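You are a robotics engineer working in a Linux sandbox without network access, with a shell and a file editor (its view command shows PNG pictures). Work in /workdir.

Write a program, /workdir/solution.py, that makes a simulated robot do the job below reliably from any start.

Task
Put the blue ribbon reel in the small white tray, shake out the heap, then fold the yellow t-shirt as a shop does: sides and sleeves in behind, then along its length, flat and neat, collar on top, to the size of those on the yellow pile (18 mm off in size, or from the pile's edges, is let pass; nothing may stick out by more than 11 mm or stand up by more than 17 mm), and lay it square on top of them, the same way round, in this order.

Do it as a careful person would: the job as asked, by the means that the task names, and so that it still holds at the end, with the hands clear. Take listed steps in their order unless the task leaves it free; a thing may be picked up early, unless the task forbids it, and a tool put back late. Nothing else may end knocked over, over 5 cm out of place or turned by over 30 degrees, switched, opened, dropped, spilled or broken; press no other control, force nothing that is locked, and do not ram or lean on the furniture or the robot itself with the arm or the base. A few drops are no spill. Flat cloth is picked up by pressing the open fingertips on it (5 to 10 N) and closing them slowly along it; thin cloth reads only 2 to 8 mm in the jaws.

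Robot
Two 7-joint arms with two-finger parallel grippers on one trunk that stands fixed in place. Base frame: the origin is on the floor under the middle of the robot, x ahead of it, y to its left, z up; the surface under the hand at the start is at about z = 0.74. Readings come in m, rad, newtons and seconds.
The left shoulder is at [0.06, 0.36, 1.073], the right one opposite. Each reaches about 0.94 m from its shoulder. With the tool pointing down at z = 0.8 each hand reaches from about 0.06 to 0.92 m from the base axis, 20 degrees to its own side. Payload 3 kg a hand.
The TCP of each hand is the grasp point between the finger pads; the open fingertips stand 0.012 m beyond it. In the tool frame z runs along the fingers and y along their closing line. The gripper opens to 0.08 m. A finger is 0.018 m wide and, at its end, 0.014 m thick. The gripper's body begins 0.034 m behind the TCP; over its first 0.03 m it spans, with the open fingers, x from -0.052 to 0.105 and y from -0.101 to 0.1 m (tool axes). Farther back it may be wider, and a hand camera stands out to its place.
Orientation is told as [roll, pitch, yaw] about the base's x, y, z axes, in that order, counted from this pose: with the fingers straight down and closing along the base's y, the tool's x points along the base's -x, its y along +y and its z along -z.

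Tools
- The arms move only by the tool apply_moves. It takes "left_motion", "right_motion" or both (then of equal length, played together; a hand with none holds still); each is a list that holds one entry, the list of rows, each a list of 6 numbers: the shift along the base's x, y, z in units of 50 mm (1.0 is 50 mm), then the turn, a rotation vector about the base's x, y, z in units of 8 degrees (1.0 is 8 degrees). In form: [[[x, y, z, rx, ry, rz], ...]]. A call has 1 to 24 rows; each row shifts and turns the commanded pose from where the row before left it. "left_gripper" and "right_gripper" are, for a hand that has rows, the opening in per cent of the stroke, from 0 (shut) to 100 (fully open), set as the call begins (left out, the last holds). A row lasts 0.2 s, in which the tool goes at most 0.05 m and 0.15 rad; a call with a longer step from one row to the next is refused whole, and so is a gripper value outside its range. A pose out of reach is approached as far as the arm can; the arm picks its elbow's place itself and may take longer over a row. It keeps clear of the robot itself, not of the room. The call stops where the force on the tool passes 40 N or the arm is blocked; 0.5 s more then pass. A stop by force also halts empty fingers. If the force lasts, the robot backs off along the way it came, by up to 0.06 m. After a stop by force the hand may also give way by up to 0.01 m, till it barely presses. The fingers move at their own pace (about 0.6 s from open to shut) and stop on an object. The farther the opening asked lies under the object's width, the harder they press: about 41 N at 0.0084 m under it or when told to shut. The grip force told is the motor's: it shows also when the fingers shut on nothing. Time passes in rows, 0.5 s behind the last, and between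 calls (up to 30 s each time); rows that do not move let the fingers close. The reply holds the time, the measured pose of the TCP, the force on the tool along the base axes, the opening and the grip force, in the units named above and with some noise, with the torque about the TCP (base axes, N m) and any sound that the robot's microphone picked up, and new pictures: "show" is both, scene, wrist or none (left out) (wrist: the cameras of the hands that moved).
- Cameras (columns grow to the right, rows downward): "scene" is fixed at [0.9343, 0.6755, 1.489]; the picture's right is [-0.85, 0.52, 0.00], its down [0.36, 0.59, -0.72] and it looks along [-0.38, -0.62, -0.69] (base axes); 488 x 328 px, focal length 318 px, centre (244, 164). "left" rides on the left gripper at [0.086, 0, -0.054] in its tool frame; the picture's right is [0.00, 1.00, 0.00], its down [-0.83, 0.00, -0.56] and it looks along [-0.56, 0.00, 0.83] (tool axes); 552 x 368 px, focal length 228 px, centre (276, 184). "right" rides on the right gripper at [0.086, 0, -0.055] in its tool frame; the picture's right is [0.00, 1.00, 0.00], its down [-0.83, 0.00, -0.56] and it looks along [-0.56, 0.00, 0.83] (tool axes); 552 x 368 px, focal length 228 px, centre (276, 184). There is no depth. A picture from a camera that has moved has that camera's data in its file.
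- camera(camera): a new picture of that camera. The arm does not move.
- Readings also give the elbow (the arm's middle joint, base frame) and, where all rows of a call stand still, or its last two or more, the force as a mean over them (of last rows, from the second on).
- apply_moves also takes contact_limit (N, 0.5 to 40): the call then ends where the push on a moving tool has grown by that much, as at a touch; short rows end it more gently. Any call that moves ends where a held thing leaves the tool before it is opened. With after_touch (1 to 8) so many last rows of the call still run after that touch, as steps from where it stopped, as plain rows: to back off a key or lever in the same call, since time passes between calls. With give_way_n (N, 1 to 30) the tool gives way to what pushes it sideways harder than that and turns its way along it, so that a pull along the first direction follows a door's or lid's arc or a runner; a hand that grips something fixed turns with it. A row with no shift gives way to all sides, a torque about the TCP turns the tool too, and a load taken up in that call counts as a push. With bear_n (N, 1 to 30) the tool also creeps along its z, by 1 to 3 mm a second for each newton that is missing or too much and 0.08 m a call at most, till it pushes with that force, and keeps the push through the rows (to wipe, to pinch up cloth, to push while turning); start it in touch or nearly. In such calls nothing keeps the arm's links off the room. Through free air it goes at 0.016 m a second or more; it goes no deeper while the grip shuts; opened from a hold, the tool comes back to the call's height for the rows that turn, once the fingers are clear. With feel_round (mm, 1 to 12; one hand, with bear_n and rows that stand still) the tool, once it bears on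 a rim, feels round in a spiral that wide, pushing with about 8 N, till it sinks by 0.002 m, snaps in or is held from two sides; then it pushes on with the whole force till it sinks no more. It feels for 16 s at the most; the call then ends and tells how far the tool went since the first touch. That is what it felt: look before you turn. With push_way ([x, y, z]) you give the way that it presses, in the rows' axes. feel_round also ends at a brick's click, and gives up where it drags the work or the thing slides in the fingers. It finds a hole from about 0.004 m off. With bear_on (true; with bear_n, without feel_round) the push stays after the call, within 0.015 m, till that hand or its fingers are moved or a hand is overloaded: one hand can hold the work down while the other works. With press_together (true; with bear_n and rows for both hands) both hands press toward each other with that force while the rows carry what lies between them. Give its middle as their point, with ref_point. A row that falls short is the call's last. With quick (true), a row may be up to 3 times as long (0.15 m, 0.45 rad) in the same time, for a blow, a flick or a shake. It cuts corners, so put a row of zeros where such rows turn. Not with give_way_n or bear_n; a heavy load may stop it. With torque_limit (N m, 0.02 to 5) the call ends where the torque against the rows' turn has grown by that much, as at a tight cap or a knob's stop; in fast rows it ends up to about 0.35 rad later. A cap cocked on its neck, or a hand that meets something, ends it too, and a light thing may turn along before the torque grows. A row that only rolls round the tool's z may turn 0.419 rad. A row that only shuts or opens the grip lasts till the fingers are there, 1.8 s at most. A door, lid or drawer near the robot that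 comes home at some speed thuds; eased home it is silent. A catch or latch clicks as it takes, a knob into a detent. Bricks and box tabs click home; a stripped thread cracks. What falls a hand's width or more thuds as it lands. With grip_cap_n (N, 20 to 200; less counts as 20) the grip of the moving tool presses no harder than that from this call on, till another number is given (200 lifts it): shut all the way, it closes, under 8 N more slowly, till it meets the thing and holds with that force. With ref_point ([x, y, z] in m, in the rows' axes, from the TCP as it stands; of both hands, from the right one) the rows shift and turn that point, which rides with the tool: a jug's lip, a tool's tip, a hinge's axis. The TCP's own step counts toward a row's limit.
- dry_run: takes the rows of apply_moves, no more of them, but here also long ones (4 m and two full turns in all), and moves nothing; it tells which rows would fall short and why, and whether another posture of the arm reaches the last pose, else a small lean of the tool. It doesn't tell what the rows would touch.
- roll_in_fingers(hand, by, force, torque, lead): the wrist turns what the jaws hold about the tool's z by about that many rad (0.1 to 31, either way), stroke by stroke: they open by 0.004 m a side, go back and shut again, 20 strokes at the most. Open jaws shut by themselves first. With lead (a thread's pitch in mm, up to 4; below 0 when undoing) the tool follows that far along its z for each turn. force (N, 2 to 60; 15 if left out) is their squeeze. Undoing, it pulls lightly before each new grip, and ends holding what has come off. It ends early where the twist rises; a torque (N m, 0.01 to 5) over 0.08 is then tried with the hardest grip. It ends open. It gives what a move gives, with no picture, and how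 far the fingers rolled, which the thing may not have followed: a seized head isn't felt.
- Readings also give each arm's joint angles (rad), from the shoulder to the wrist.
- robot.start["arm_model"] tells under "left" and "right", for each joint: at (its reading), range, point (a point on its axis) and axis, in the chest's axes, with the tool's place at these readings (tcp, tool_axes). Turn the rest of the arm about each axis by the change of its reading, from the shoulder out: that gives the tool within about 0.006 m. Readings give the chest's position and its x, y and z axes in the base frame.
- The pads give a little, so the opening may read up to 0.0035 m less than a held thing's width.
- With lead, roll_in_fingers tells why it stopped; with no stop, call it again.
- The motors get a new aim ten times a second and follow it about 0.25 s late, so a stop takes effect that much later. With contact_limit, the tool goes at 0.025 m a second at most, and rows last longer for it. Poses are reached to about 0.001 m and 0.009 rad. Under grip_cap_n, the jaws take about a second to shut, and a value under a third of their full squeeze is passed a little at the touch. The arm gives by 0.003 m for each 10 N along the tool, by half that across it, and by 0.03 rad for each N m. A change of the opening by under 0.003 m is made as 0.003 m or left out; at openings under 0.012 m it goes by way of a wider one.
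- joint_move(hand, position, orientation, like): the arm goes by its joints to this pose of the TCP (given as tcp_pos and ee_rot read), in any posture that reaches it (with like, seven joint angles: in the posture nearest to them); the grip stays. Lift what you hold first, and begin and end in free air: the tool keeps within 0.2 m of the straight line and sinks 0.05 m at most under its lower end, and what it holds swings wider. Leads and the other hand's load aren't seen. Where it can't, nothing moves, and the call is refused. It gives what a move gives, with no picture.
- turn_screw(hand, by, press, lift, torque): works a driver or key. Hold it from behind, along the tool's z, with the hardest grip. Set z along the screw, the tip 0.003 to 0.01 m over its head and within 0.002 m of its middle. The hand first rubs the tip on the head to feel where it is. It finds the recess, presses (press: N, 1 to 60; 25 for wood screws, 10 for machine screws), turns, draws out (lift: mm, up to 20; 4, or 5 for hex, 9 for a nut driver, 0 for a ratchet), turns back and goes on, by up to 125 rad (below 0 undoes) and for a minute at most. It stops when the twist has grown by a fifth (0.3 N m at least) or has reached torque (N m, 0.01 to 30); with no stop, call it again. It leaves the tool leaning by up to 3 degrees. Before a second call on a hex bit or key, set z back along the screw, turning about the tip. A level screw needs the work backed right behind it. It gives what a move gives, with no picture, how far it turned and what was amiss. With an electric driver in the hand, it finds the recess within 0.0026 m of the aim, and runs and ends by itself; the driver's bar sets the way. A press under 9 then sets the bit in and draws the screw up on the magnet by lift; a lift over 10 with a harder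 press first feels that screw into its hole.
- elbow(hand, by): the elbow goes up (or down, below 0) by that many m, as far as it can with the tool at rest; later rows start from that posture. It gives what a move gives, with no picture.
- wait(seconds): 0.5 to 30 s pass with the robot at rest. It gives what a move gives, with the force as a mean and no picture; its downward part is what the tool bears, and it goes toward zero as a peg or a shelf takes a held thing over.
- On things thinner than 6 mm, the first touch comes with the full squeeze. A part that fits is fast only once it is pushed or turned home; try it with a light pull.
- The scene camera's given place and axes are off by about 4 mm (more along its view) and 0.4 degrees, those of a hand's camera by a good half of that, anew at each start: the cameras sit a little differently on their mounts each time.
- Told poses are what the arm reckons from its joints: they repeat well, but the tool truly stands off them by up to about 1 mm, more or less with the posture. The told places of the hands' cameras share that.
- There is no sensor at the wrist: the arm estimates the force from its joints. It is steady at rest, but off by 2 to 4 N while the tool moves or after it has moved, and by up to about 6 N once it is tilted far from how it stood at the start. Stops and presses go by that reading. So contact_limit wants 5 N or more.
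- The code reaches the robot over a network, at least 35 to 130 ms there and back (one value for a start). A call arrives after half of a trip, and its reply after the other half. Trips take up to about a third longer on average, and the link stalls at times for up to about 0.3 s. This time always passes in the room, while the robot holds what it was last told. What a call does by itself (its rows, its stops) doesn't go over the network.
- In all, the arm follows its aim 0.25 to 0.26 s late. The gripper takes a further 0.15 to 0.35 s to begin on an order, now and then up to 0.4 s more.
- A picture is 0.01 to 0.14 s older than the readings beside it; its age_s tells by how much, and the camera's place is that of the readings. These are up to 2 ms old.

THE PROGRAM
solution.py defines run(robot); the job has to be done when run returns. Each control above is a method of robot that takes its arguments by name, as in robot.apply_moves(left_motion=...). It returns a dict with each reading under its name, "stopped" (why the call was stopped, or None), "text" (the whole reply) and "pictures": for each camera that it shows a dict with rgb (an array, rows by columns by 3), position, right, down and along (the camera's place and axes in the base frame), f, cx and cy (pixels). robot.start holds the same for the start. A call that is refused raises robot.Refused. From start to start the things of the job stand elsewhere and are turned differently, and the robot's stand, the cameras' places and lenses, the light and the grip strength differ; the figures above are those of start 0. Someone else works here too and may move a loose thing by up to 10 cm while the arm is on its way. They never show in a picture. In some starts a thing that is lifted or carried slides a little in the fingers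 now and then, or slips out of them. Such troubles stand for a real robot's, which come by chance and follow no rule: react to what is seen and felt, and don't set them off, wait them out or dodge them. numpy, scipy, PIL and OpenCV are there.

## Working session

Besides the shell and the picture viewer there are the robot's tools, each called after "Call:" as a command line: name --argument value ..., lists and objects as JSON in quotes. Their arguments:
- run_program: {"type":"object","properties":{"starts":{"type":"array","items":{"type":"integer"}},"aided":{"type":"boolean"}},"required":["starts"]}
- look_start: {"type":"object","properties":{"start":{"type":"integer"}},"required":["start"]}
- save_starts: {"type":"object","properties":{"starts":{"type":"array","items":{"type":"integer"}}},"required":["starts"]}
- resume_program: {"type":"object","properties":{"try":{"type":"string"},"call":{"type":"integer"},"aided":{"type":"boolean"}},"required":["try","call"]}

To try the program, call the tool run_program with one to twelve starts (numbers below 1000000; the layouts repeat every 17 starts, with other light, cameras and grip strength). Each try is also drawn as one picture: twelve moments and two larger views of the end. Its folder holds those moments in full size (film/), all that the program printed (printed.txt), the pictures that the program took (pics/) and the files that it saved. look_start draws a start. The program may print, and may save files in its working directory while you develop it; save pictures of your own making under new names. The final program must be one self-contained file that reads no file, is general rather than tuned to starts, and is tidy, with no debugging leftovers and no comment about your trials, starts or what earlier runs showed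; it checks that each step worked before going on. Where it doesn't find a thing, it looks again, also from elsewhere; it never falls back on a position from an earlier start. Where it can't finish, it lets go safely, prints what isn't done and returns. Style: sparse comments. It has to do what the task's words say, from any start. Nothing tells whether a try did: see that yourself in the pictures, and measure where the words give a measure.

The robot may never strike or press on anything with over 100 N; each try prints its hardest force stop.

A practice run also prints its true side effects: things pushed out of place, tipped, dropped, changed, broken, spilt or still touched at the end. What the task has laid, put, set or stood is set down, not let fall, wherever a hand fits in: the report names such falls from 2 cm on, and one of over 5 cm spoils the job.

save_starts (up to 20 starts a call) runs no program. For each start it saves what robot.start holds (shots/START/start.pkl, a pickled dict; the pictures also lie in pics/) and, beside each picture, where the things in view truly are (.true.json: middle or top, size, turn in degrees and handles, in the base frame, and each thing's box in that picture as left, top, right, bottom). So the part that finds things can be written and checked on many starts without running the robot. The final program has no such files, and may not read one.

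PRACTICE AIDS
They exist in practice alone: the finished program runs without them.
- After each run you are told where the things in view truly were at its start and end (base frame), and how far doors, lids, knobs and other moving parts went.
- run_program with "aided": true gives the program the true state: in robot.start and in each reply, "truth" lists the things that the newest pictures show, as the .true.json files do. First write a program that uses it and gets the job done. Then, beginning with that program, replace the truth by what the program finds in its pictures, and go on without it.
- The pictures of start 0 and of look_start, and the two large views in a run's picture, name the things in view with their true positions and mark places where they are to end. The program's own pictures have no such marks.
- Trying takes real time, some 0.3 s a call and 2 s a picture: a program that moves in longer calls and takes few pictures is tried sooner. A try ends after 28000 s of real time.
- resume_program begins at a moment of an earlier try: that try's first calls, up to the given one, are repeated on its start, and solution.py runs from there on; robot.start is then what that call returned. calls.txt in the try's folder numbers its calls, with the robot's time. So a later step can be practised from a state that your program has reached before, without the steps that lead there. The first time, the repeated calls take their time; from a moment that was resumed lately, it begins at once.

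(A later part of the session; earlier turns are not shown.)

```bash
cd /workdir && wc -l src/*.py && cat src/a_motion.py
```

```text
  306 src/a_motion.py
  207 src/b_vision.py
  152 src/c_cloth.py
  348 src/d_bench.py
  420 src/e_shirt.py
   30 src/f_run.py
 1463 total
"""Put the reel in the tray, shake out the yellow t-shirt, fold it and lay it on the pile."""
from collections import namedtuple
from contextlib import suppress
from itertools import product

import cv2
import numpy as np
from scipy.spatial import cKDTree
from scipy.spatial.distance import cdist
from scipy.spatial.transform import Rotation

HANDS = ("left", "right")
SIDE = {"left": 1, "right": -1}
TABLE = 0.74
# The lower front edge of the shelf over the table: how far behind the table's near edge, and how high.
SHELF = np.array([0.475, 1.435])
TIP = 0.012
UP = np.array([0.0, 0.0, 1.0])
STILL = np.zeros(6)
ROW_UNITS = np.array([0.05] * 3 + [np.radians(8)] * 3)


class Trouble(Exception):
    """A step did not work out."""


def other(hand):
    return "left" if hand == "right" else "right"


def hand_on(side):
    return "left" if side > 0 else "right"


def heading(degrees):
    return np.array([np.cos(np.radians(degrees)), np.sin(np.radians(degrees))])


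def bearing(vector):
    return float(np.degrees(np.arctan2(vector[1], vector[0])))


def length(vectors):
    return np.linalg.norm(vectors, axis=-1)


def unit(vector):
    return np.asarray(vector, float) / np.maximum(length(vector), 1e-9)[..., None]


def wrap(degrees, period=360):
    return (degrees + period / 2) % period - period / 2


def at(point, z):
    return np.array([point[0], point[1], z])


def turned(yaw=0.0, lean=0.0, towards=None):
    """Tool turned by yaw, its fingers leaning towards a bearing (by default that of the yaw)."""
    towards = yaw if towards is None else towards
    return Rotation.from_euler("ZYZ", np.stack(np.broadcast_arrays(towards, -lean, yaw - towards), -1), degrees=True)


def from_shoulder(hand, point):
    return np.asarray(point) - np.array([0.06, 0.36 * SIDE[hand], 1.073])[:np.shape(point)[-1]]


def posture(hand, point, rotation):
    """Distance from shoulder to wrist, and the angle between forearm and tool."""
    axis = rotation.apply(-UP)
    flange = from_shoulder(hand, point) - 0.21 * axis
    axial = np.sum(flange * axis, -1)
    radial = length(flange - axial[..., None] * axis) - 0.088
    span = np.hypot(axial, radial)
    return span, np.arctan2(radial, axial) - elbow_angle(span)


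def elbow_angle(span):
    return np.arccos(np.clip((span ** 2 + 0.0476) / (0.786 * span), -1, 1))


def strain(hand, point, rotation):
    """How near the arm is to being stretched out or doubled up in a pose; 1 is its limit."""
    span, bend = posture(hand, point, rotation)
    return np.max([span / 0.7, 1.315 - span / 0.7, 0.915 - bend / 3.5], 0)


def bulk(hand, points, rotations):
    """Balls (centres, radius) that cover forearm and hand in each of the poses, with the elbow up."""
    up, jaw = rotations.apply(UP), rotations.apply([0, 0.075, 0])
    flange = forearm = from_shoulder(hand, points) + 0.21 * up
    for _ in range(4):
        left = unit(np.cross(up, forearm))
        wrist = flange + 0.088 * np.cross(up, left)
        slope = np.arcsin(unit(wrist)[:, 2:]) - elbow_angle(length(wrist))[:, None] - 0.21
        forearm = np.cos(slope) * unit(wrist * [1, 1, 0]) + np.sin(slope) * UP
    wrist += points - from_shoulder(hand, points)
    inner = -SIDE[hand] * left
    return ([(wrist, 0.05), (wrist + 0.06 * inner, 0.05), (points + 0.07 * up, 0.04)]
            + [(wrist - back * forearm, 0.06) for back in (0.22, 0.3)]
            + [(wrist + 0.08 * inner - back * forearm, 0.032) for back in (0.06, 0.12, 0.18)]
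            + [(points + height * up, 0.045) for height in (0.12, 0.18, 0.25)]
            + [(points + 0.07 * up + end * jaw, 0.056) for end in (-1, 1)])


def room_between(first, second):
    """The least gap between two arms, for every pairing of their poses."""
    return np.min([cdist(one, two) - radius - second_radius for (one, radius), (two, second_radius) in product(first, second)], 0)


def tandem(tips, yaws, sideways, before=None):
    """Poses with the two hands' fingertips close together, leaning so that both arms have room and are at ease."""
    poses, margins, balls, costs = [], [], [], []
    for hand in HANDS:
        leans, tilts = np.array(list(product(range(-27, 28, 3), range(-sideways[hand], sideways[hand] + 1, 4)))).T
        rotations = turned(0, tilts, yaws[hand] + 90) * turned(yaws[hand], leans)
        points = tips[hand] + TIP * rotations.apply(UP)
        span, bend = posture(hand, points, rotations)
        poses.append((points, rotations))
        margins.append(np.min([(span - 0.245) / 0.03, (0.715 - span) / 0.015, (bend - 0.26) / 0.2], 0))
        balls.append(bulk(hand, points, rotations))
        change = 0 if before is None else np.degrees((rotations * before[hand][1].inv()).magnitude())
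        costs.append(1e-4 * (leans ** 2 + tilts ** 2 + 2 * change ** 2))
    margin = np.minimum(np.minimum.outer(*margins), (room_between(*balls) - 0.005) / 0.02)
    best = np.unravel_index(np.argmax(np.minimum(margin, 2) - np.add.outer(*costs)), margin.shape)
    return {hand: (points[index], rotations[index]) for hand, (points, rotations), index in zip(HANDS, poses, best)}


def level(hand, point, yaw, best=0, least=-34, most=18):
    """Pose with both fingertips at one height, leaning as near to the best as the arm allows."""
    leans = np.arange(least, most + 1)
    costs = np.maximum(strain(hand, point, turned(yaw, leans)), 0.98) + 2e-4 * np.abs(leans - best)
    return np.asarray(point, float), turned(yaw, leans[np.argmin(costs)])


def stage_of(hand, point, rotation):
    """A pose as place, lean and yaw, the yaw counted the way round that the wrist can go."""
    axis = rotation.apply(UP)
    lean = unit(np.cross(UP, axis)) * np.arccos(np.clip(axis[2], -1, 1))
    yaw = np.degrees((Rotation.from_rotvec(-lean) * rotation).as_rotvec()[2])
    middle = -40 * SIDE[hand]
    return np.r_[point, lean[:2], np.radians(middle + wrap(yaw - middle))]


def rotation_of(stages):
    return Rotation.from_rotvec(stages[..., 3:] * [1, 1, 0]) * Rotation.from_rotvec(stages[..., 3:] * [0, 0, 1])


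def headroom(balls, near):
    """The least gap between an arm and the shelf, in each of its poses."""
    return np.min([length(np.maximum(SHELF + [near, 0] - centres[:, ::2], 0)) - radius for centres, radius in balls], 0)


def eased(hand, stage, near):
    """The stage, leaned to or from the shoulder as far as the arm and the shelf need."""
    out = unit(from_shoulder(hand, stage[:2]))
    extra = np.radians(np.arange(-35, 55, 0.5))
    choices = stage + np.outer(extra, [0, 0, 0, out[1], -out[0], 0])
    rotations = rotation_of(choices)
    costs = np.maximum(strain(hand, stage[:3], rotations), 0.985) + 1e-3 * np.abs(extra)
    if stage[2] > TABLE + 0.3 and stage[0] > near + 0.25:
        costs += 4 * np.maximum(0.03 - headroom(bulk(hand, choices[:, :3], rotations), near), 0)
    return choices[np.argmin(costs)]


def rows_between(stages):
    turns = rotation_of(stages)
    return np.hstack([np.diff(stages[:, :3], axis=0), (turns[1:] * turns[:-1].inv()).as_rotvec()])


def lifted(poses, z):
    return {hand: (at(point, z), rotation) for hand, (point, rotation) in poses.items()}


class Arms:
    """Moves, grips and pictures. A station is {hand: (point, rotation or None)} in base coordinates."""

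    def __init__(self, robot):
        self.robot = robot
        self.near = 0.2
        self.state = robot.wait(seconds=0.5)

    def position(self, hand):
        return np.array(self.state[hand + "_tcp_pos"])

    def rotation(self, hand):
        return Rotation.from_euler("xyz", self.state[hand + "_ee_rot"])

    def gap(self, hand):
        return self.state[hand + "_finger_gap"]

    def holding(self, hands):
        return all(0.0008 < self.gap(hand) < 0.02 for hand in hands)

    def command(self, control, **arguments):
        try:
            self.state = control(**arguments)
        except self.robot.Refused as refusal:
            raise Trouble(f"a move was refused: {refusal}") from refusal

    def picture(self, camera):
        return self.robot.camera(camera=camera)["pictures"][camera]

    def play(self, rows, grip=None, **options):
        """Run rows (m, rad) for one or both hands; returns why they were stopped, if they were."""
        for hand, steps in rows.items():
            options[hand + "_motion"] = [(np.array(steps) / ROW_UNITS).tolist()]
            if grip is not None:
                options[hand + "_gripper"] = float(grip)
        self.command(self.robot.apply_moves, **options)
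        return self.state["stopped"]

    def track(self, stations, step):
        """Stages for each hand from where it is through the stations, one for each row."""
        now = {hand: stage_of(hand, self.position(hand), self.rotation(hand)) for hand in stations[0]}
        track = {hand: [stage] for hand, stage in now.items()}
        for station in stations:
            legs = {}
            for hand, (point, rotation) in station.items():
                goal = np.r_[point, now[hand][3:]] if rotation is None else stage_of(hand, point, rotation)
                between = np.linspace(now[hand], goal, 13)[1:]
                legs[hand] = np.array([track[hand][-1]] + [eased(hand, stage, self.near) for stage in between])
                now[hand] = goal
            rows = np.array([rows_between(leg) for leg in legs.values()])
            effort = np.maximum(length(rows[..., :3]) / step, length(rows[..., 3:]) / 0.135).max(0)
            spent = np.r_[0, np.cumsum(effort + 1e-6)]
            marks = np.linspace(0, spent[-1], int(np.ceil(spent[-1])) + 1)[1:]
            for hand, leg in legs.items():
                track[hand] += list(np.column_stack([np.interp(marks, spent, values) for values in leg.T]))
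        return {hand: np.array(stages) for hand, stages in track.items()}

    def move(self, *stations, grip=None, step=0.047):
        """Go through the stations and check the arrival."""
        track = self.track(stations, step)
        for first in range(0, max(map(len, track.values())) - 1, 24):
            part = {hand: stages[first:first + 25] for hand, stages in track.items()}
            stopped = self.play({hand: rows_between(stages) for hand, stages in part.items()}, grip)
            if stopped:
                raise Trouble(f"a move was stopped: {stopped}")
            for hand, stages in part.items():
                twist = (rotation_of(stages[-1]) * self.rotation(hand).inv()).magnitude()
                if length(stages[-1, :3] - self.position(hand)) > 0.015 or twist > 0.25:
                    raise Trouble(f"the {hand} hand did not arrive")

    def carry(self, *stations, step=0.047):
        self.move(*stations, step=step)
        if not self.holding(stations[0]):
            raise Trouble("the shirt slipped out of a hand")

    def shifted(self, shift, hands=HANDS):
        return {hand: (self.position(hand) + shift, None) for hand in hands}

    def grip(self, hands, opening, rows=4, **options):
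        return self.play({hand: [STILL] * rows for hand in hands}, opening, **options)

    def rise(self, hands, z, grip=None):
        low = {hand: (at(self.position(hand), z), None) for hand in hands if self.position(hand)[2] < z - 0.01}
        if low:
            self.move(low, grip=grip)

    def right_elbows(self):
        """Bring elbows that have wandered sideways back over their arms."""
        for hand in HANDS:
            across = heading(bearing(from_shoulder(hand, self.position(hand))) + 90)
            if abs(from_shoulder(hand, self.state[hand + "_elbow"])[:2] @ across) > 0.06:
                self.command(self.robot.elbow, hand=hand, by=0.3)

    def reset(self, hand):
        """Take the arm by its joints to a plain posture in front of its shoulder."""
        try:
            self.state = self.robot.joint_move(hand=hand, position=[0.5, 0.36 * SIDE[hand], 1.07],
                                               orientation=[0, 0, 0], like=[0, -0.3, 0, 2.4, 0, 1.0, 0])
        except self.robot.Refused as refusal:
            print(f"The {hand} arm keeps its posture: {refusal}")

    def pinch(self, poses, opening, clear=0.011, force=7):
        """Press the open fingertips on the cloth and close them along it."""
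        def above(height):
            return {hand: (point + rotation.apply(UP) * height / rotation.apply(UP)[2], rotation)
                    for hand, (point, rotation) in poses.items()}

        self.move(above(0.11), above(clear + 0.025), above(clear + 0.01), above(clear), grip=opening)
        for _ in range(10):
            self.grip(poses, None, bear_n=force)
            if all(self.state[hand + "_ft_force"][2] > 5 or self.position(hand)[2] < point[2] + 0.004
                   for hand, (point, _) in poses.items()):
                break
        self.grip(poses, 0, bear_n=force)

    def take(self, poses, opening, clear=0.011):
        """Pinch the cloth; a hand that gets less than front and back of it has a second go, a little harder."""
        self.pinch(poses, opening, clear)
        thin = {hand: pose for hand, pose in poses.items() if self.gap(hand) < 0.0029}
        if thin:
            self.grip(thin, opening)
            self.pinch(thin, opening + 5, clear, 9)
        if not self.holding(poses):
            raise Trouble("a pinch came up empty")

    def shake(self, hands, times=2):
        swing = np.array([0.05, 0, 0.075, 0, 0, 0])
        rows = [-swing, STILL, swing, STILL] * times + [STILL] * 2
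        self.play({hand: rows for hand in hands}, quick=True)
        if not self.holding(hands):
            raise Trouble("the shirt slipped out of a hand")
```

```bash
cd /workdir && cat src/b_vision.py
```

```text
CELL = 0.002
ORIGIN = np.array([0.1, -1.2])
SHAPE = (560, 1020)
GRID = ORIGIN + CELL * np.stack(np.indices(SHAPE), -1)
MAT_SIZE = np.array([0.30, 0.25])
PILE_SIZE = np.array([0.244, 0.215])
PILE_TOP = TABLE + 0.049
TRAY_FLOOR = TABLE + 0.004
REEL_HEIGHT = 0.022
CORNERS = np.array([[1, 1], [-1, 1], [-1, -1], [1, -1]])

Box = namedtuple("Box", "centre yaw size")


def cells(points):
    """Base points as (column, row) of the map."""
    return ((np.asarray(points) - ORIGIN) / CELL)[..., ::-1]


def places(columns_rows):
    return ORIGIN + CELL * np.asarray(columns_rows, float)[..., ::-1]


def disc(radius):
    size = 2 * int(round(radius / CELL)) + 1
    return cv2.getStructuringElement(cv2.MORPH_ELLIPSE, (size, size))


def grown(mask, by):
    change = cv2.dilate if by > 0 else cv2.erode
    return change(mask.astype("u1"), disc(abs(by))) > 0


def painted(polygon):
    mask = np.zeros(SHAPE, "u1")
    cv2.fillPoly(mask, [np.round(cells(polygon) * 8).astype("i4")], 1, shift=3)
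    return mask > 0


def axes(yaw):
    return np.array([heading(yaw), heading(yaw + 90)])


def corners(box, margin=0.0):
    return placed(box, CORNERS * (box.size / 2 + margin))


def outlines(mask, least=0.0):
    """Outlines of a mask's patches in base coordinates, the largest first."""
    found = cv2.findContours(mask.astype("u1"), cv2.RETR_EXTERNAL, cv2.CHAIN_APPROX_NONE)[0]
    found = [line for line in found if cv2.contourArea(line) * CELL ** 2 > least]
    return [places(line[:, 0]) for line in sorted(found, key=cv2.contourArea, reverse=True)]


def bounds(points, yaw):
    local = points @ axes(yaw).T
    low, high = local.min(0), local.max(0)
    return Box((low + high) / 2 @ axes(yaw), yaw, high - low)


def enclosing(points, near_yaw=0.0):
    """The least rectangle round the points, its yaw within 45 degrees of the one given."""
    yaw = cv2.minAreaRect(np.asarray(points, "f4"))[2]
    return bounds(points, near_yaw + wrap(yaw - near_yaw, 90))


def local(frame, points):
    return (np.asarray(points) - frame.centre) @ axes(frame.yaw).T


def placed(frame, points):
    return frame.centre + np.asarray(points) @ axes(frame.yaw)


def distance_to(box, points):
    return length(np.maximum(np.abs(local(box, points)) - box.size / 2, 0))


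def along(polygon, step):
    """Evenly spaced points round a polygon and its outward normals there."""
    closed = np.vstack([polygon, polygon[:1]])
    run = np.r_[0, np.cumsum(length(np.diff(closed, axis=0)))]
    points = np.column_stack([np.interp(np.arange(0, run[-1], step), run, closed[:, k]) for k in (0, 1)])
    reach = max(1, int(round(0.008 / step)))
    tangents = np.roll(points, -reach, 0) - np.roll(points, reach, 0)
    normals = tangents[:, ::-1] * [1, -1] / np.maximum(length(tangents), 1e-9)[:, None]
    return points, normals * np.sign(np.sum(normals * (points - points.mean(0))))


def settle(edge, line, centre, yaw):
    """Draw a shape's edge (points, normals) onto a seen outline; also tells how much of it then matches."""
    seen, normals = along(line, 0.003)
    tree = cKDTree(np.hstack([seen, 0.025 * normals]))
    for limit in (0.03, 0.03, 0.025, 0.02, 0.02, 0.015, 0.015, 0.012, 0.012):
        points, outward = centre + edge[0] @ axes(yaw), edge[1] @ axes(yaw)
        distance, index = tree.query(np.hstack([points, 0.025 * outward]))
        weight = np.clip(1 - (distance / limit) ** 2, 0, 1)
        pivot = points.mean(0)
        arm = points - pivot
        slopes = np.column_stack([outward, arm[:, 0] * outward[:, 1] - arm[:, 1] * outward[:, 0]])
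        errors = np.sum((seen[index] - points) * outward, axis=1)
        normal = (slopes.T * weight) @ slopes + np.diag([0.5, 0.5, 0.005])
        change = np.linalg.solve(normal, (slopes.T * weight) @ errors)
        turn = np.degrees(change[2])
        centre, yaw = pivot + change[:2] + (centre - pivot) @ axes(turn), yaw + turn
    return centre, wrap(yaw), np.mean(distance < 0.015)


class Map:
    """A wrist picture as it falls on a level plane, sorted by colour."""

    def __init__(self, picture, z, held=False):
        offset = np.dstack([GRID, np.full(SHAPE, z)]) - picture["position"]
        depth = np.maximum(offset @ picture["along"], 1e-6)
        right, down = offset @ picture["right"] / depth, offset @ picture["down"] / depth
        column = picture["cx"] + picture["f"] * right - 0.5
        row = picture["cy"] + picture["f"] * down - 0.5
        height, width = picture["rgb"].shape[:2]
        fingers = down > 0.07 if held else (down > 0.24) & (np.abs(right) > 0.27)
        self.seen = (column > 1) & (column < width - 2) & (row > 1) & (row < height - 2) & ~fingers
        smooth = cv2.GaussianBlur(picture["rgb"].astype("f4"), (0, 0), 0.7)
        self.rgb = cv2.remap(smooth, column.astype("f4"), row.astype("f4"), cv2.INTER_LINEAR)
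        self.log = np.log(self.rgb + 4)
        self.warm = self.log[..., 1] - self.log[..., 2]
        self.green = self.log[..., 1] - self.log[..., 0]
        self.yellowness = np.minimum(self.warm + 2 * self.green, self.warm - 0.2)
        self.yellow = self.seen & (self.yellowness > 0.21)
        self.pink = self.seen & (self.warm < 0) & (self.green < -0.45)
        self.grey = self.seen & (np.abs(self.warm) < 0.25) & (np.abs(self.green) < 0.17)
        self.light = self.rgb.min(2)


def agreed(maps, test):
    """Where every map that sees a place passes the test."""
    passed = [test(view) | ~view.seen for view in maps]
    return np.all(passed, 0) & np.any([view.seen for view in maps], 0)


def find_pile(picture):
    """The mat (its yaw towards the collars), the middle of the top shirt and how sure that is; or None."""
    low, high = Map(picture, TABLE + 0.008), Map(picture, PILE_TOP - 0.004)
    found = []
    for line in outlines(low.yellow | low.pink, 0.025):
        patch = painted(cv2.convexHull(line.astype("f4"))[:, 0])
        tops = outlines((high.yellow | high.pink) & grown(patch, 0.03), 0.02)
        if not tops or low.grey[grown(patch, 0.012) & ~grown(patch, 0.004)].mean() < 0.25:
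            continue
        top = enclosing(tops[0])
        whole = grown(patch, 0.005) | (low.grey & grown(patch, 0.06))
        rim = outlines(grown(grown(whole, -0.005), 0.005))[0]
        shape = corners(Box(np.zeros(2), 0, MAT_SIZE))
        centre, yaw, match = max((settle(along(shape, 0.006), rim, top.centre, top.yaw + turn) for turn in (0, 90)),
                                 key=lambda fit: fit[2])
        flower = high.pink & painted(corners(top))
        if flower.sum() > 100 and match > 0.5:
            if (GRID[flower].mean(0) - top.centre) @ heading(yaw) > 0:
                yaw = wrap(yaw + 180)
            found.append((Box(centre, yaw, MAT_SIZE), bounds(tops[0], yaw).centre, match))
    return max(found, key=lambda pile: pile[2], default=None)


def find_edge(maps, axis, span, stretch):
    """The first clear line across an axis on the way through span, seen along stretch."""
    index = np.arange(*np.round((np.array(span) - ORIGIN[axis]) / CELL).astype(int),
                      1 if span[1] > span[0] else -1)
    first, last = np.round((np.array(stretch) - ORIGIN[1 - axis]) / CELL).astype(int)
    hits = looks = 0
    for view in maps:
        log, seen = np.moveaxis(view.log, axis, 0), np.moveaxis(view.seen, axis, 0)
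        log = cv2.blur(np.ascontiguousarray(log), (9, 3))
        change = (log[index + 4] - log[index - 4])[:, first:last]
        valid = (seen[index + 5] & seen[index - 5])[:, first:last]
        size = np.abs(change[..., 1] - change[..., 2]) + 0.5 * np.abs(change[..., 1])
        hits = hits + (np.minimum(size / 0.12, 1) * valid).sum(1)
        looks = looks + valid.sum(1)
    score = hits / np.maximum(looks, 60)
    if score.max() < 0.5:
        return None
    start = int(np.argmax(score > 0.85 * score.max()))
    return ORIGIN[axis] + CELL * index[start + int(np.argmax(score[start:start + 8]))]


def find_reel(picture, z, region):
    """Middle of the white flange with its dark bore, and how clearly it shows."""
    view = Map(picture, z)
    light = cv2.blur(view.light, (3, 3))
    flange = np.full(SHAPE, 255, "f4")
    for angle in range(0, 360, 30):
        shift = np.round(0.016 * heading(angle) / CELL).astype(int)
        flange = np.minimum(flange, np.roll(light * view.seen, shift, (0, 1)))
    score = np.where(region & view.seen, (flange - light) / np.percentile(light[view.seen], 99.9), 0)
    best = np.unravel_index(np.argmax(score), SHAPE)
    return GRID[best], score[best]


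def find_tray(picture, region, held=False):
    view = Map(picture, TABLE + 0.016, held)
    white = view.grey & region
    found = []
    for line in outlines(grown(grown(white, 0.006), -0.006), 0.007):
        box = enclosing(line)
        inside = painted(corners(box, -0.01))
        if np.abs(box.size - 0.12).max() < 0.025 and view.seen[painted(corners(box))].mean() > 0.9:
            found.append((np.median(view.light[inside]), box))
    return max(found, key=lambda item: item[0])[1] if found else None
```

```bash
cd /workdir && cat src/c_cloth.py src/d_bench.py
```

```text
# Half the outline of the flat shirt: from its middle towards the collar, and sideways.
HALF_SHIRT = np.array([[0.225, 0.0], [0.2375, 0.055], [0.196, 0.155], [0.108, 0.263], [0.035, 0.21],
                       [0.05, 0.173], [-0.2375, 0.168], [-0.2375, 0.0]])
SHIRT = np.vstack([HALF_SHIRT, HALF_SHIRT[-2:0:-1] * [1, -1]])
SHIRT_LENGTH = 0.485
# The side folds at hem and shoulder, a little narrower than the pile since they spread in the last fold.
ENDS = np.array([-0.2375, 0.221])
FOLDS = np.array([0.094, 0.097])
WIDTHS = 2 * (FOLDS + 0.004)
# Places to hold it by: where they lie on the outline, and which way is outwards there.
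MARKS = {"hem": ([ENDS[0], FOLDS[0]], [-1, 0]), "shoulder": ([ENDS[1], FOLDS[1]], [1, 0]),
         "corner": ([-0.2375, 0.168], [-1, 1]), "cuff": ([0.108, 0.263], [0.1, 1])}
PRINT = np.array([0.082, 0.0])
INSET = 0.018

Lie = namedtuple("Lie", "centre yaw match overlap")
Grasp = namedtuple("Grasp", "own spot doubt")


def area(mask):
    return mask.sum() * CELL ** 2


def covered(mask, points):
    columns, rows = np.round(cells(points)).astype(int).T
    return mask[np.clip(rows, 0, SHAPE[0] - 1), np.clip(columns, 0, SHAPE[1] - 1)]


def sharpness(mask, points):
    """How little cloth lies round each of the points."""
    kernel = disc(0.05).astype("f4")
    return 1 - covered(cv2.filter2D(mask.astype("f4"), -1, kernel / kernel.sum()), points)


def sleeve_tips(mask):
    """Where the outline has a notch, as at an armpit, the nearer of the two tips beside it."""
    line = outlines(mask)[0]
    hull = np.sort(cv2.convexHull(line.astype("f4"), returnPoints=False)[:, 0])
    tips = []
    for first, last in zip(hull, np.r_[hull[1:], hull[0] + len(line)]):
        bay = line.take(range(first, last + 1), 0, mode="wrap")
        depth = np.abs((bay - bay[0]) @ heading(bearing(bay[-1] - bay[0]) + 90))
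        if depth.max() > 0.025:
            tips.append(min(bay[[0, -1]], key=lambda tip: length(tip - bay[depth.argmax()])))
    return tips


def inside_tip(mask, point):
    """Where to pinch the corner of the cloth that lies at a point of its outline."""
    cloth = GRID[mask]
    return point + 0.023 * unit(cloth[length(cloth - point) < 0.04].mean(0) - point)


def inside_edge(mask, point, outward):
    """Where to pinch the edge of the cloth that lies about at a point."""
    probes = point + np.outer(np.arange(-0.08, 0.08, 0.001), outward)
    probes = probes[covered(mask, probes)]
    return probes[-1] - INSET * outward if len(probes) else point


def farthest(line, direction):
    return line[np.argmax(line @ unit(direction))]


def folded(side):
    """Outline of the shirt with one side folded away."""
    shape = SHIRT.copy()
    shape[:, 1] = side * np.minimum(side * shape[:, 1], np.interp(shape[:, 0], ENDS, WIDTHS / 2))
    return shape


def settled_lie(mask, shape, centre, yaw):
    centre, yaw, match = settle(along(shape, 0.006), outlines(mask)[0], centre, yaw)
    flat = painted(centre + shape @ axes(yaw))
    return Lie(centre, yaw, match, (flat & mask).sum() / (flat | mask).sum())


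def fit_shirt(mask, shape=SHIRT):
    """The way a flat shirt would lie to match most of the patch's outline."""
    coarse, size = 3 * CELL, 60
    small = cv2.resize(mask[:558].astype("f4"), None, fx=1 / 3, fy=1 / 3, interpolation=cv2.INTER_AREA)
    trials = []
    for yaw in range(0, 360, 6):
        flat = np.zeros((2 * size + 1,) * 2, "u1")
        cv2.fillPoly(flat, [np.round(shape @ axes(yaw) / coarse + size)[:, ::-1].astype("i4")], 1)
        flat = flat.astype("f4")
        pattern = 1.06 * flat - cv2.GaussianBlur(flat, (0, 0), 3)
        score = cv2.matchTemplate(np.pad(small, size), pattern, cv2.TM_CCORR)
        place = np.array(np.unravel_index(score.argmax(), score.shape))
        trials.append((score.max(), ORIGIN + CELL + coarse * place, yaw))
    trials.sort(key=lambda trial: -trial[0])
    lies = [settled_lie(mask, shape, centre, yaw) for _, centre, yaw in trials[:12]]
    return max(lies, key=lambda lie: lie.match + lie.overlap)


def shows_print(flower, lie):
    return area(flower & (length(GRID - placed(lie, PRINT)) < 0.085)) > 0.0001


def find_grasp(mask, lie, mark, side):
    """Where to pinch a mark of the shirt, going by the outline round about it."""
    point, outward = np.array(MARKS[mark]) * [1, side]
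    line = outlines(mask)[0]
    points, normals = along(SHIRT, 0.004)
    close = length(points - point) < (0.15 if mark == "shoulder" else 0.11)
    near = Lie(*settle((points[close], normals[close]), line, lie.centre, lie.yaw), lie.overlap)
    guess, way = placed(near, point), unit(outward) @ axes(near.yaw)
    if mark in ("shoulder", "hem"):
        spot = inside_edge(mask, guess, way)
    else:
        spot = inside_tip(mask, line[np.argmax(line @ way - 0.5 * length(line - guess))])
    own = point - INSET * unit(outward)
    return Grasp(own, spot, 1 - near.match + 5 * length(spot - placed(near, own)))


def edge_line(mask, frame, side, stretch=(-0.2, 0.17)):
    """Slope and offset, within a frame, of the cloth's edge on one side, and how far it strays from straight."""
    points = local(frame, outlines(mask)[0])
    points = points[(points[:, 1] * side > 0.04) & (points[:, 0] > stretch[0]) & (points[:, 0] < stretch[1])]
    if len(points) < 20:
        raise Trouble("an edge of the shirt was not found")
    fit = np.polyfit(*points.T, 1)
    return fit, np.abs(np.polyval(fit, points[:, 0]) - points[:, 1]).max()


def find_strip(mask, yaw):
    """The shirt with both sides folded in, provided that it is straight and of the right size."""
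    line = outlines(mask)[0]
    box = enclosing(line, yaw)
    (upper, stray_up), (lower, stray_down) = (edge_line(mask, box, side) for side in (1, -1))
    slope, offset = (upper + lower) / 2
    strip = Box(placed(box, [0, offset]), box.yaw + np.degrees(slope), np.array([box.size[0], (upper - lower)[1]]))
    beyond = np.abs(local(strip, line)[:, 1]).max() - WIDTHS.max() / 2
    misfit = np.abs(np.polyval(upper - lower, ENDS) - WIDTHS).max()
    if max(stray_up, stray_down, beyond) > 0.012 or misfit > 0.015 or strip.size[0] < SHIRT_LENGTH - 0.014:
        raise Trouble("the sides are not folded neatly")
    return strip


def packet_errors(pictures, pile):
    """By how much the folded shirt overhangs the pile, is longer and wider, and has its print out of place."""
    maps = [Map(picture, PILE_TOP + 0.014) for picture in pictures]
    around = painted(corners(pile, 0.06))
    cloth = agreed(maps, lambda view: view.yellow | view.pink) & around
    flower = agreed(maps, lambda view: view.pink) & around
    if area(flower) < 0.002:
        raise Trouble("the shirt does not lie face up on the pile")
    points = local(pile, outlines(grown(grown(cloth, -0.002), 0.002))[0])
    return np.r_[(np.abs(points) - PILE_SIZE / 2).max(), np.ptp(points, axis=0) - PILE_SIZE,
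                 np.abs(local(pile, GRID[flower].mean(0)) - PRINT + [PILE_SIZE[0] / 2, 0]).max()]


class Bench:
    """The table and where things stand on it."""

    def __init__(self, arms):
        self.arms = arms
        self.near = self.left = self.mat = self.pile = self.tray = self.eyes = None

    def views(self, y, spread=0.2, x=None):
        """Pictures from both hands, held side by side high over the table."""
        arms = self.arms
        x = max(0.46, self.near + 0.17) if x is None else x
        station = {hand: (np.array([x, y + spread * SIDE[hand], 1.22]), turned(0, -10)) for hand in HANDS}
        try:
            arms.rise(HANDS, 0.88, 100)
            arms.move(station, grip=100)
        except Trouble:
            for hand in HANDS:
                arms.reset(hand)
            arms.move(station, grip=100)
        arms.right_elbows()
        pictures = [arms.picture(hand) for hand in HANDS]
        self.eyes = [picture["position"][:2] for picture in pictures]
        return pictures

    def park(self, hand):
        self.arms.rise([hand], 0.9)
        self.arms.move({hand: (np.array([0.44, 0.5 * SIDE[hand], 1.08]), turned())})

    def top(self, margin=0.0):
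        """Where the table is, on the map."""
        x, y = GRID[..., 0], GRID[..., 1]
        return (x > self.near + margin) & (x < self.near + 0.75) & (y < self.left - margin)

    def note_pile(self, pictures, expected=None):
        """Update the places of mat and pile; one that is expected settles which way round they are."""
        found = sorted(filter(None, map(find_pile, pictures)), key=lambda pile: -pile[2])
        found = [pile for pile in found if pile[2] > found[0][2] - 0.1]
        if found:
            about = (expected or found[0][0]).yaw
            yaw = about + np.mean([wrap(mat.yaw - about, 180) for mat, _, _ in found])
            self.mat = Box(np.mean([mat.centre for mat, _, _ in found], 0), yaw, MAT_SIZE)
            self.pile = Box(np.mean([(mat.centre + top) / 2 for mat, top, _ in found], 0), yaw, PILE_SIZE)
        return bool(found)

    def survey(self):
        for x, y in ((0.45, 0), (0.5, -0.15), (0.42, 0.15)):
            pictures = self.views(y, 0.28, x)
            if self.note_pile(pictures):
                maps = [Map(picture, TABLE) for picture in pictures]
                x, y = self.mat.centre
                self.left = find_edge(maps, 1, (y + 0.17, 0.8), (x - 0.15, x + 0.5))
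                self.near = self.left and find_edge(maps, 0, (x, 0.15), (-0.6, self.left))
                if self.near:
                    self.arms.near = self.near
                    return pictures
        raise Trouble("the pile and the table's edges were not found")

    def look_at_pile(self, expected):
        x, y = expected.centre
        for place in ((np.clip(y, -0.25, 0.25), 0.16, max(x, 0.46)), (0, 0.28)):
            pictures = self.views(*place)
            if self.note_pile(pictures, expected):
                return pictures
        raise Trouble("the pile was lost from sight")

    def look_for_tray(self, pictures):
        region = self.top(-0.03) & ~painted(corners(self.mat, 0.02))
        for y in (None, -0.35, 0.0):
            if y is not None:
                pictures = self.views(y, 0.25)
            for picture in pictures[::-1]:
                self.tray = find_tray(picture, region) or self.tray
                if self.tray:
                    return
        raise Trouble("the tray was not found")

    def shirt_in(self, pictures):
        """The loose shirt's patch on the table and its print; None if it does not show."""
        maps = [Map(picture, TABLE + 0.004) for picture in pictures]
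        for view, picture in zip(maps, pictures):
            eye, top = picture["position"], corners(self.pile, 0.016)
            shadow = eye[:2] + (top - eye[:2]) * (eye[2] - TABLE) / (eye[2] - PILE_TOP)
            view.seen &= ~painted(cv2.convexHull(np.vstack([top, shadow]).astype("f4"))[:, 0])
        cloth = agreed(maps, lambda view: view.yellow | view.pink) & self.top(-0.04)
        lines = outlines(grown(grown(grown(cloth, 0.004), -0.008), 0.004), 0.008)
        if not lines:
            return None
        mask = painted(lines[0])
        return mask, agreed(maps, lambda view: view.pink) & mask

    def look_at_shirt(self, y, spread=0.2, x=None):
        for place in ((y, spread, x), (0.1, 0.28), (-0.25, 0.28)):
            pictures = self.views(*place)
            self.note_pile(pictures, self.mat)
            found = self.shirt_in(pictures)
            if found:
                return found
        raise Trouble("the shirt was not found")

    def hidden(self, points, normals):
        """How far an outline faces away from the cameras, where it may be no more than a heap's skyline."""
        rays = points - np.array(self.eyes)[:, None]
        return np.maximum(np.sum(rays * normals, -1).min(0), 0)

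    def crowding(self, points):
        """By how much a hand would lack room to pinch at the points."""
        return np.max([self.near + 0.015 - points[..., 0], points[..., 1] - self.left + 0.02,
                       0.11 - distance_to(self.pile, points), 0.04 - distance_to(self.tray, points),
                       0 * points[..., 0]], 0)


class Reel:
    hand = "right"

    def __init__(self, bench):
        self.bench, self.arms = bench, bench.arms

    def seen_in(self, picture, region):
        """Where the reel stands, on the pile or on the table; None if it is not seen."""
        on_pile = painted(corners(self.bench.pile, 0.005))
        found = [(find_reel(picture, z + REEL_HEIGHT, region & part), z)
                 for z, part in ((PILE_TOP, on_pile), (TABLE, ~grown(on_pile, 0.02)))]
        (point, score), z = max(found, key=lambda item: item[0][1])
        return at(point, z) if score > 0.35 else None

    def in_tray(self, picture):
        inside = painted(corners(self.bench.tray, -0.02))
        return find_reel(picture, TRAY_FLOOR + REEL_HEIGHT, inside)[1] > 0.35

    def over(self, point, lean, height):
        rotation = turned(bearing(from_shoulder(self.hand, point)), lean)
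        return {self.hand: (point + rotation.apply(UP) * height, rotation)}

    def pick(self, reel, lean):
        arms, hand = self.arms, self.hand
        for height in (0.13, 0.05, 0.05, 0.05):
            arms.move(self.over(reel + 0.015 * UP, lean, height), grip=100)
            seen = self.seen_in(arms.picture(hand), length(GRID - reel[:2]) < 0.16)
            if seen is None:
                raise Trouble("the reel was lost from sight")
            moved, reel = length(seen - reel), seen
            if height < 0.1 and moved < 0.01:
                break
        arms.move(*[self.over(reel + 0.015 * UP, lean, height) for height in (0.03, 0)], step=0.025)
        arms.grip([hand], 0)
        self.check_grip()
        return reel

    def held(self):
        return 0.018 < self.arms.gap(self.hand) < 0.056

    def check_grip(self):
        if not self.held():
            raise Trouble("the reel is not in the hand")

    def set_down(self, point, lean):
        arms, hand = self.arms, self.hand
        arms.move(*[self.over(point + 0.035 * UP, lean, height) for height in (0.025, 0)], step=0.025)
        arms.play({hand: [np.r_[-0.004 * UP, 0, 0, 0]] * 7}, contact_limit=5)
        arms.grip([hand], 80)
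        arms.move(self.over(point + 0.015 * UP, lean, 0.16))

    def put(self, lean):
        arms, hand, bench = self.arms, self.hand, self.bench
        arms.rise([hand], 0.89)
        for _ in range(4):
            arms.move(self.over(at(bench.tray.centre, TRAY_FLOOR + 0.015), lean, 0.14))
            self.check_grip()
            bench.tray = find_tray(arms.picture(hand), length(GRID - bench.tray.centre) < 0.25, True) or bench.tray
            arms.move(self.over(at(bench.tray.centre, TRAY_FLOOR + 0.015), lean, 0.06))
            self.check_grip()
            view = Map(arms.picture(hand), TABLE + 0.016, held=True)
            if view.grey[view.seen & painted(corners(bench.tray, -0.012))].mean() > 0.8:
                return self.set_down(at(bench.tray.centre, TRAY_FLOOR), lean)
        raise Trouble("the tray was lost from sight")

    def move_to_tray(self):
        bench, hand = self.bench, self.hand
        pictures = bench.survey()
        for _ in range(5):
            bench.look_for_tray(pictures)
            if any(map(self.in_tray, pictures)):
                return
            found = [self.seen_in(picture, bench.top(-0.03)) for picture in pictures]
            reel = next((point for point in found if point is not None), None)
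            try:
                if reel is None:
                    raise Trouble("the reel was not found")
                goal = self.over(at(bench.tray.centre, TABLE + 0.02), np.arange(19), 0)[hand]
                lean = np.argmin(np.maximum(strain(hand, *goal), 0.97))
                bench.park(other(hand))
                reel = self.pick(reel, lean)
                self.put(lean)
                if self.in_tray(self.arms.picture(hand)):
                    return
            except Trouble as trouble:
                print("Trying the reel again:", trouble)
                if self.held():
                    self.arms.rise([hand], 0.89)
                    self.arms.move(self.over(reel, lean, 0.14))
                    self.set_down(reel, lean)
            pictures = bench.views(-0.1, 0.28)
            bench.note_pile(pictures, bench.mat)
        raise Trouble("the reel did not get into the tray")


class Mat:
    """Slides the mat with the pile on it, out of the way, up to the shirt and home again.

    The shirt is folded across the table, at a slight slant, with its collar to one side;
    the pile is turned to match.
    """

    GAP = 0.025
    SLANT = 7

    def __init__(self, bench, side):
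        self.bench, self.arms, self.side = bench, bench.arms, side
        self.home = bench.mat
        yaw, x = (90 - self.SLANT) * side, max(0.44, bench.near + 0.125)
        run = (SHIRT_LENGTH / 2 + self.GAP + MAT_SIZE[0] / 2) * heading(yaw)
        tray = corners(bench.tray)[:, 1].max()
        if side > 0:
            y, self.zone = min(0.18, bench.left - 0.255), min(0.15, bench.left - 0.3)
        else:
            y = min(max(-0.14, tray + 0.26), bench.left - 0.08 + run[1])
            self.zone = min(max(-0.15, tray + 0.29), bench.left - 0.565)
        in_line = self.clear_of_tray(Box(np.array([x, y - run[1]]), yaw, MAT_SIZE))
        self.folding_place = in_line.centre + run
        # Nearer to the robot's middle, the arms cannot draw the shirt all the way onto the pile.
        self.unease = 2 * max(0.14 - side * y, 0)
        self.aside = self.clear_of_tray(Box(np.array([x, self.zone - 0.48 * side]), yaw, MAT_SIZE))
        midway = bearing(heading(self.home.yaw) + heading(yaw))
        self.corner = max(CORNERS, key=lambda corner: (corner @ axes(midway))[1])

    def clear_of_tray(self, mat, way=(-1, 0)):
        tray = self.bench.tray
        while min(distance_to(mat, corners(tray)).min(), distance_to(tray, corners(mat)).min()) < 0.032:
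            mat = mat._replace(centre=mat.centre + 0.003 * np.array(way))
        return mat

    def cage(self, mat, corner, out=0.0, up=0.0):
        """The hands with two opposite corners of the mat between their fingertips."""
        station = {}
        for hand in HANDS:
            inward = -unit(corner @ axes(mat.yaw)) * SIDE[hand]
            tips = placed(mat, corner * SIDE[hand] * MAT_SIZE / 2) + inward * (0.0035 - out)
            _, rotation = level(hand, at(tips, TABLE + TIP), bearing(inward), 6, 2, 10)
            station[hand] = at(tips, TABLE + 0.0037 + up) + rotation.apply(UP) * TIP, rotation
        return station

    def way(self, start, goal):
        """The mat's poses on its way to a goal; it turns where it is farther from the tray."""
        near, far = sorted((start, goal), key=lambda box: distance_to(self.bench.tray, box.centre))
        share = 0.4 if abs(wrap(start.yaw - goal.yaw)) > 20 else 1
        via = near._replace(centre=near.centre + [0, share * (far.centre - near.centre)[1]])
        way = [start]
        for first, last in ((start, via), (via, goal)):
            shift, turn = last.centre - first.centre, wrap(last.yaw - first.yaw)
            count = int(np.ceil(max(length(shift) / 0.05, abs(turn) / 7)))
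            way += [Box(first.centre + shift * part, first.yaw + turn * part, MAT_SIZE)
                    for part in np.linspace(0, 1, count + 1)[1:]]
        return way

    def slide(self, goal, corner):
        arms, way = self.arms, self.way(self.bench.mat, goal)
        arms.move(*[self.cage(way[0], corner, *off) for off in ((0.04, 0.2), (0.012, 0.07), (0.012, 0.025))], grip=35)
        arms.move(*[self.cage(way[0], corner, 0.012, up) for up in (0.013, 0.006, 0.002, 0.001)])
        arms.move(self.cage(way[0], corner, 0.006), *[self.cage(mat, corner) for mat in way], step=0.022)
        arms.move(*[self.cage(goal, corner, *off) for off in ((0.015, 0.003), (0.03, 0.06), (0.04, 0.15))])

    def stands_at(self, goal, shift, turn):
        return length(self.bench.mat.centre - goal.centre) < shift and abs(wrap(self.bench.mat.yaw - goal.yaw)) < turn

    def bring(self, goal, corner, shift, turn):
        """Slide the mat until it is seen to stand at the goal."""
        for _ in range(4):
            if self.stands_at(goal, shift, turn):
                return
            try:
                self.slide(goal, corner)
            except Trouble as trouble:
                print("Trying the mat again:", trouble)
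            self.bench.look_at_pile(goal._replace(yaw=bearing(heading(self.bench.mat.yaw) + heading(goal.yaw))))
        if not self.stands_at(goal, 2 * shift, 2 * turn):
            raise Trouble("the mat did not get to its place")

    def routes(self, end):
        """Routes within reach from home to an end: direct, or with a first leg on which the other corners are held."""
        home = self.home
        on = home._replace(centre=home.centre - [0, 0.11 * self.side])
        veered = Box(np.array([min(end.centre[0] + 0.03, home.centre[0]), on.centre[1]]), 15 * self.side, MAT_SIZE)
        routes = [[(home, end, self.corner)]]
        routes += [[(home, stop, self.corner * [-1, 1]), (stop, end, self.corner)] for stop in (on, veered)]
        routes.sort(key=self.effort)
        return [route for route in routes if self.effort(route) < self.effort(routes[0]) + 0.035]

    def effort(self, route):
        strains = [strain(hand, *pose) for start, goal, corner in route
                   for mat in (start, goal) for hand, pose in self.cage(mat, corner, 0.012).items()]
        return max(*strains, 0.98) + 0.01 * len(route)

    def room(self, points, route):
        """How far points lie from where the mat and the hands will pass."""
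        gaps = []
        for start, goal, corner in route:
            for mat in self.way(start, goal):
                hands = placed(mat, np.outer([1, -1], corner * (MAT_SIZE / 2 + 0.01)))
                gaps += [distance_to(mat, points), cdist(points, hands).min(1) - 0.05]
        return np.min(gaps, 0)

    def route_past(self, heap):
        """A route that takes the mat aside without touching the heap, if there is one."""
        line = outlines(heap)[0]
        return next((route for route in self.routes(self.aside) if self.room(line, route).min() > 0.015), None)

    def free_spot(self):
        """Where a heap can wait while the mat is moved, and how much room it has there."""
        bench = self.bench
        spots = GRID[::10, ::10][bench.top(0.18)[::10, ::10]]
        spots = spots[(spots[:, 0] < bench.near + 0.33) & (np.abs(spots[:, 1]) < 0.62)]
        route = self.routes(self.aside)[0]
        room = np.minimum(np.minimum(self.room(spots, route), distance_to(bench.tray, spots)), 0.22)
        best = np.argmax(room - 0.05 * length(spots - [0.6, self.zone]))
        return spots[best], room[best]

    def bother(self, heap):
        """How much trouble it is to work on this side."""
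        if self.route_past(heap):
            return self.unease
        return self.unease + 0.05 + max(0.15 - self.free_spot()[1], 0)

    def bring_aside(self, route):
        for _, goal, corner in route:
            self.bring(goal, corner, 0.02, 6)

    def bring_to(self, strip):
        """Stand the pile in line with the strip, beyond its hem."""
        centre = placed(strip, [-(strip.size[0] + MAT_SIZE[0]) / 2 - self.GAP, 0])
        centre[1] = min(centre[1], self.bench.left - 0.07)
        self.bring(self.clear_of_tray(Box(centre, strip.yaw, MAT_SIZE)), self.corner, 0.012, 3)

    def bring_home(self):
        self.bench.look_at_pile(self.bench.mat)
        for goal, _, corner in self.routes(self.bench.mat)[0][::-1]:
            self.bring(goal, corner, 0.018, 8)
```

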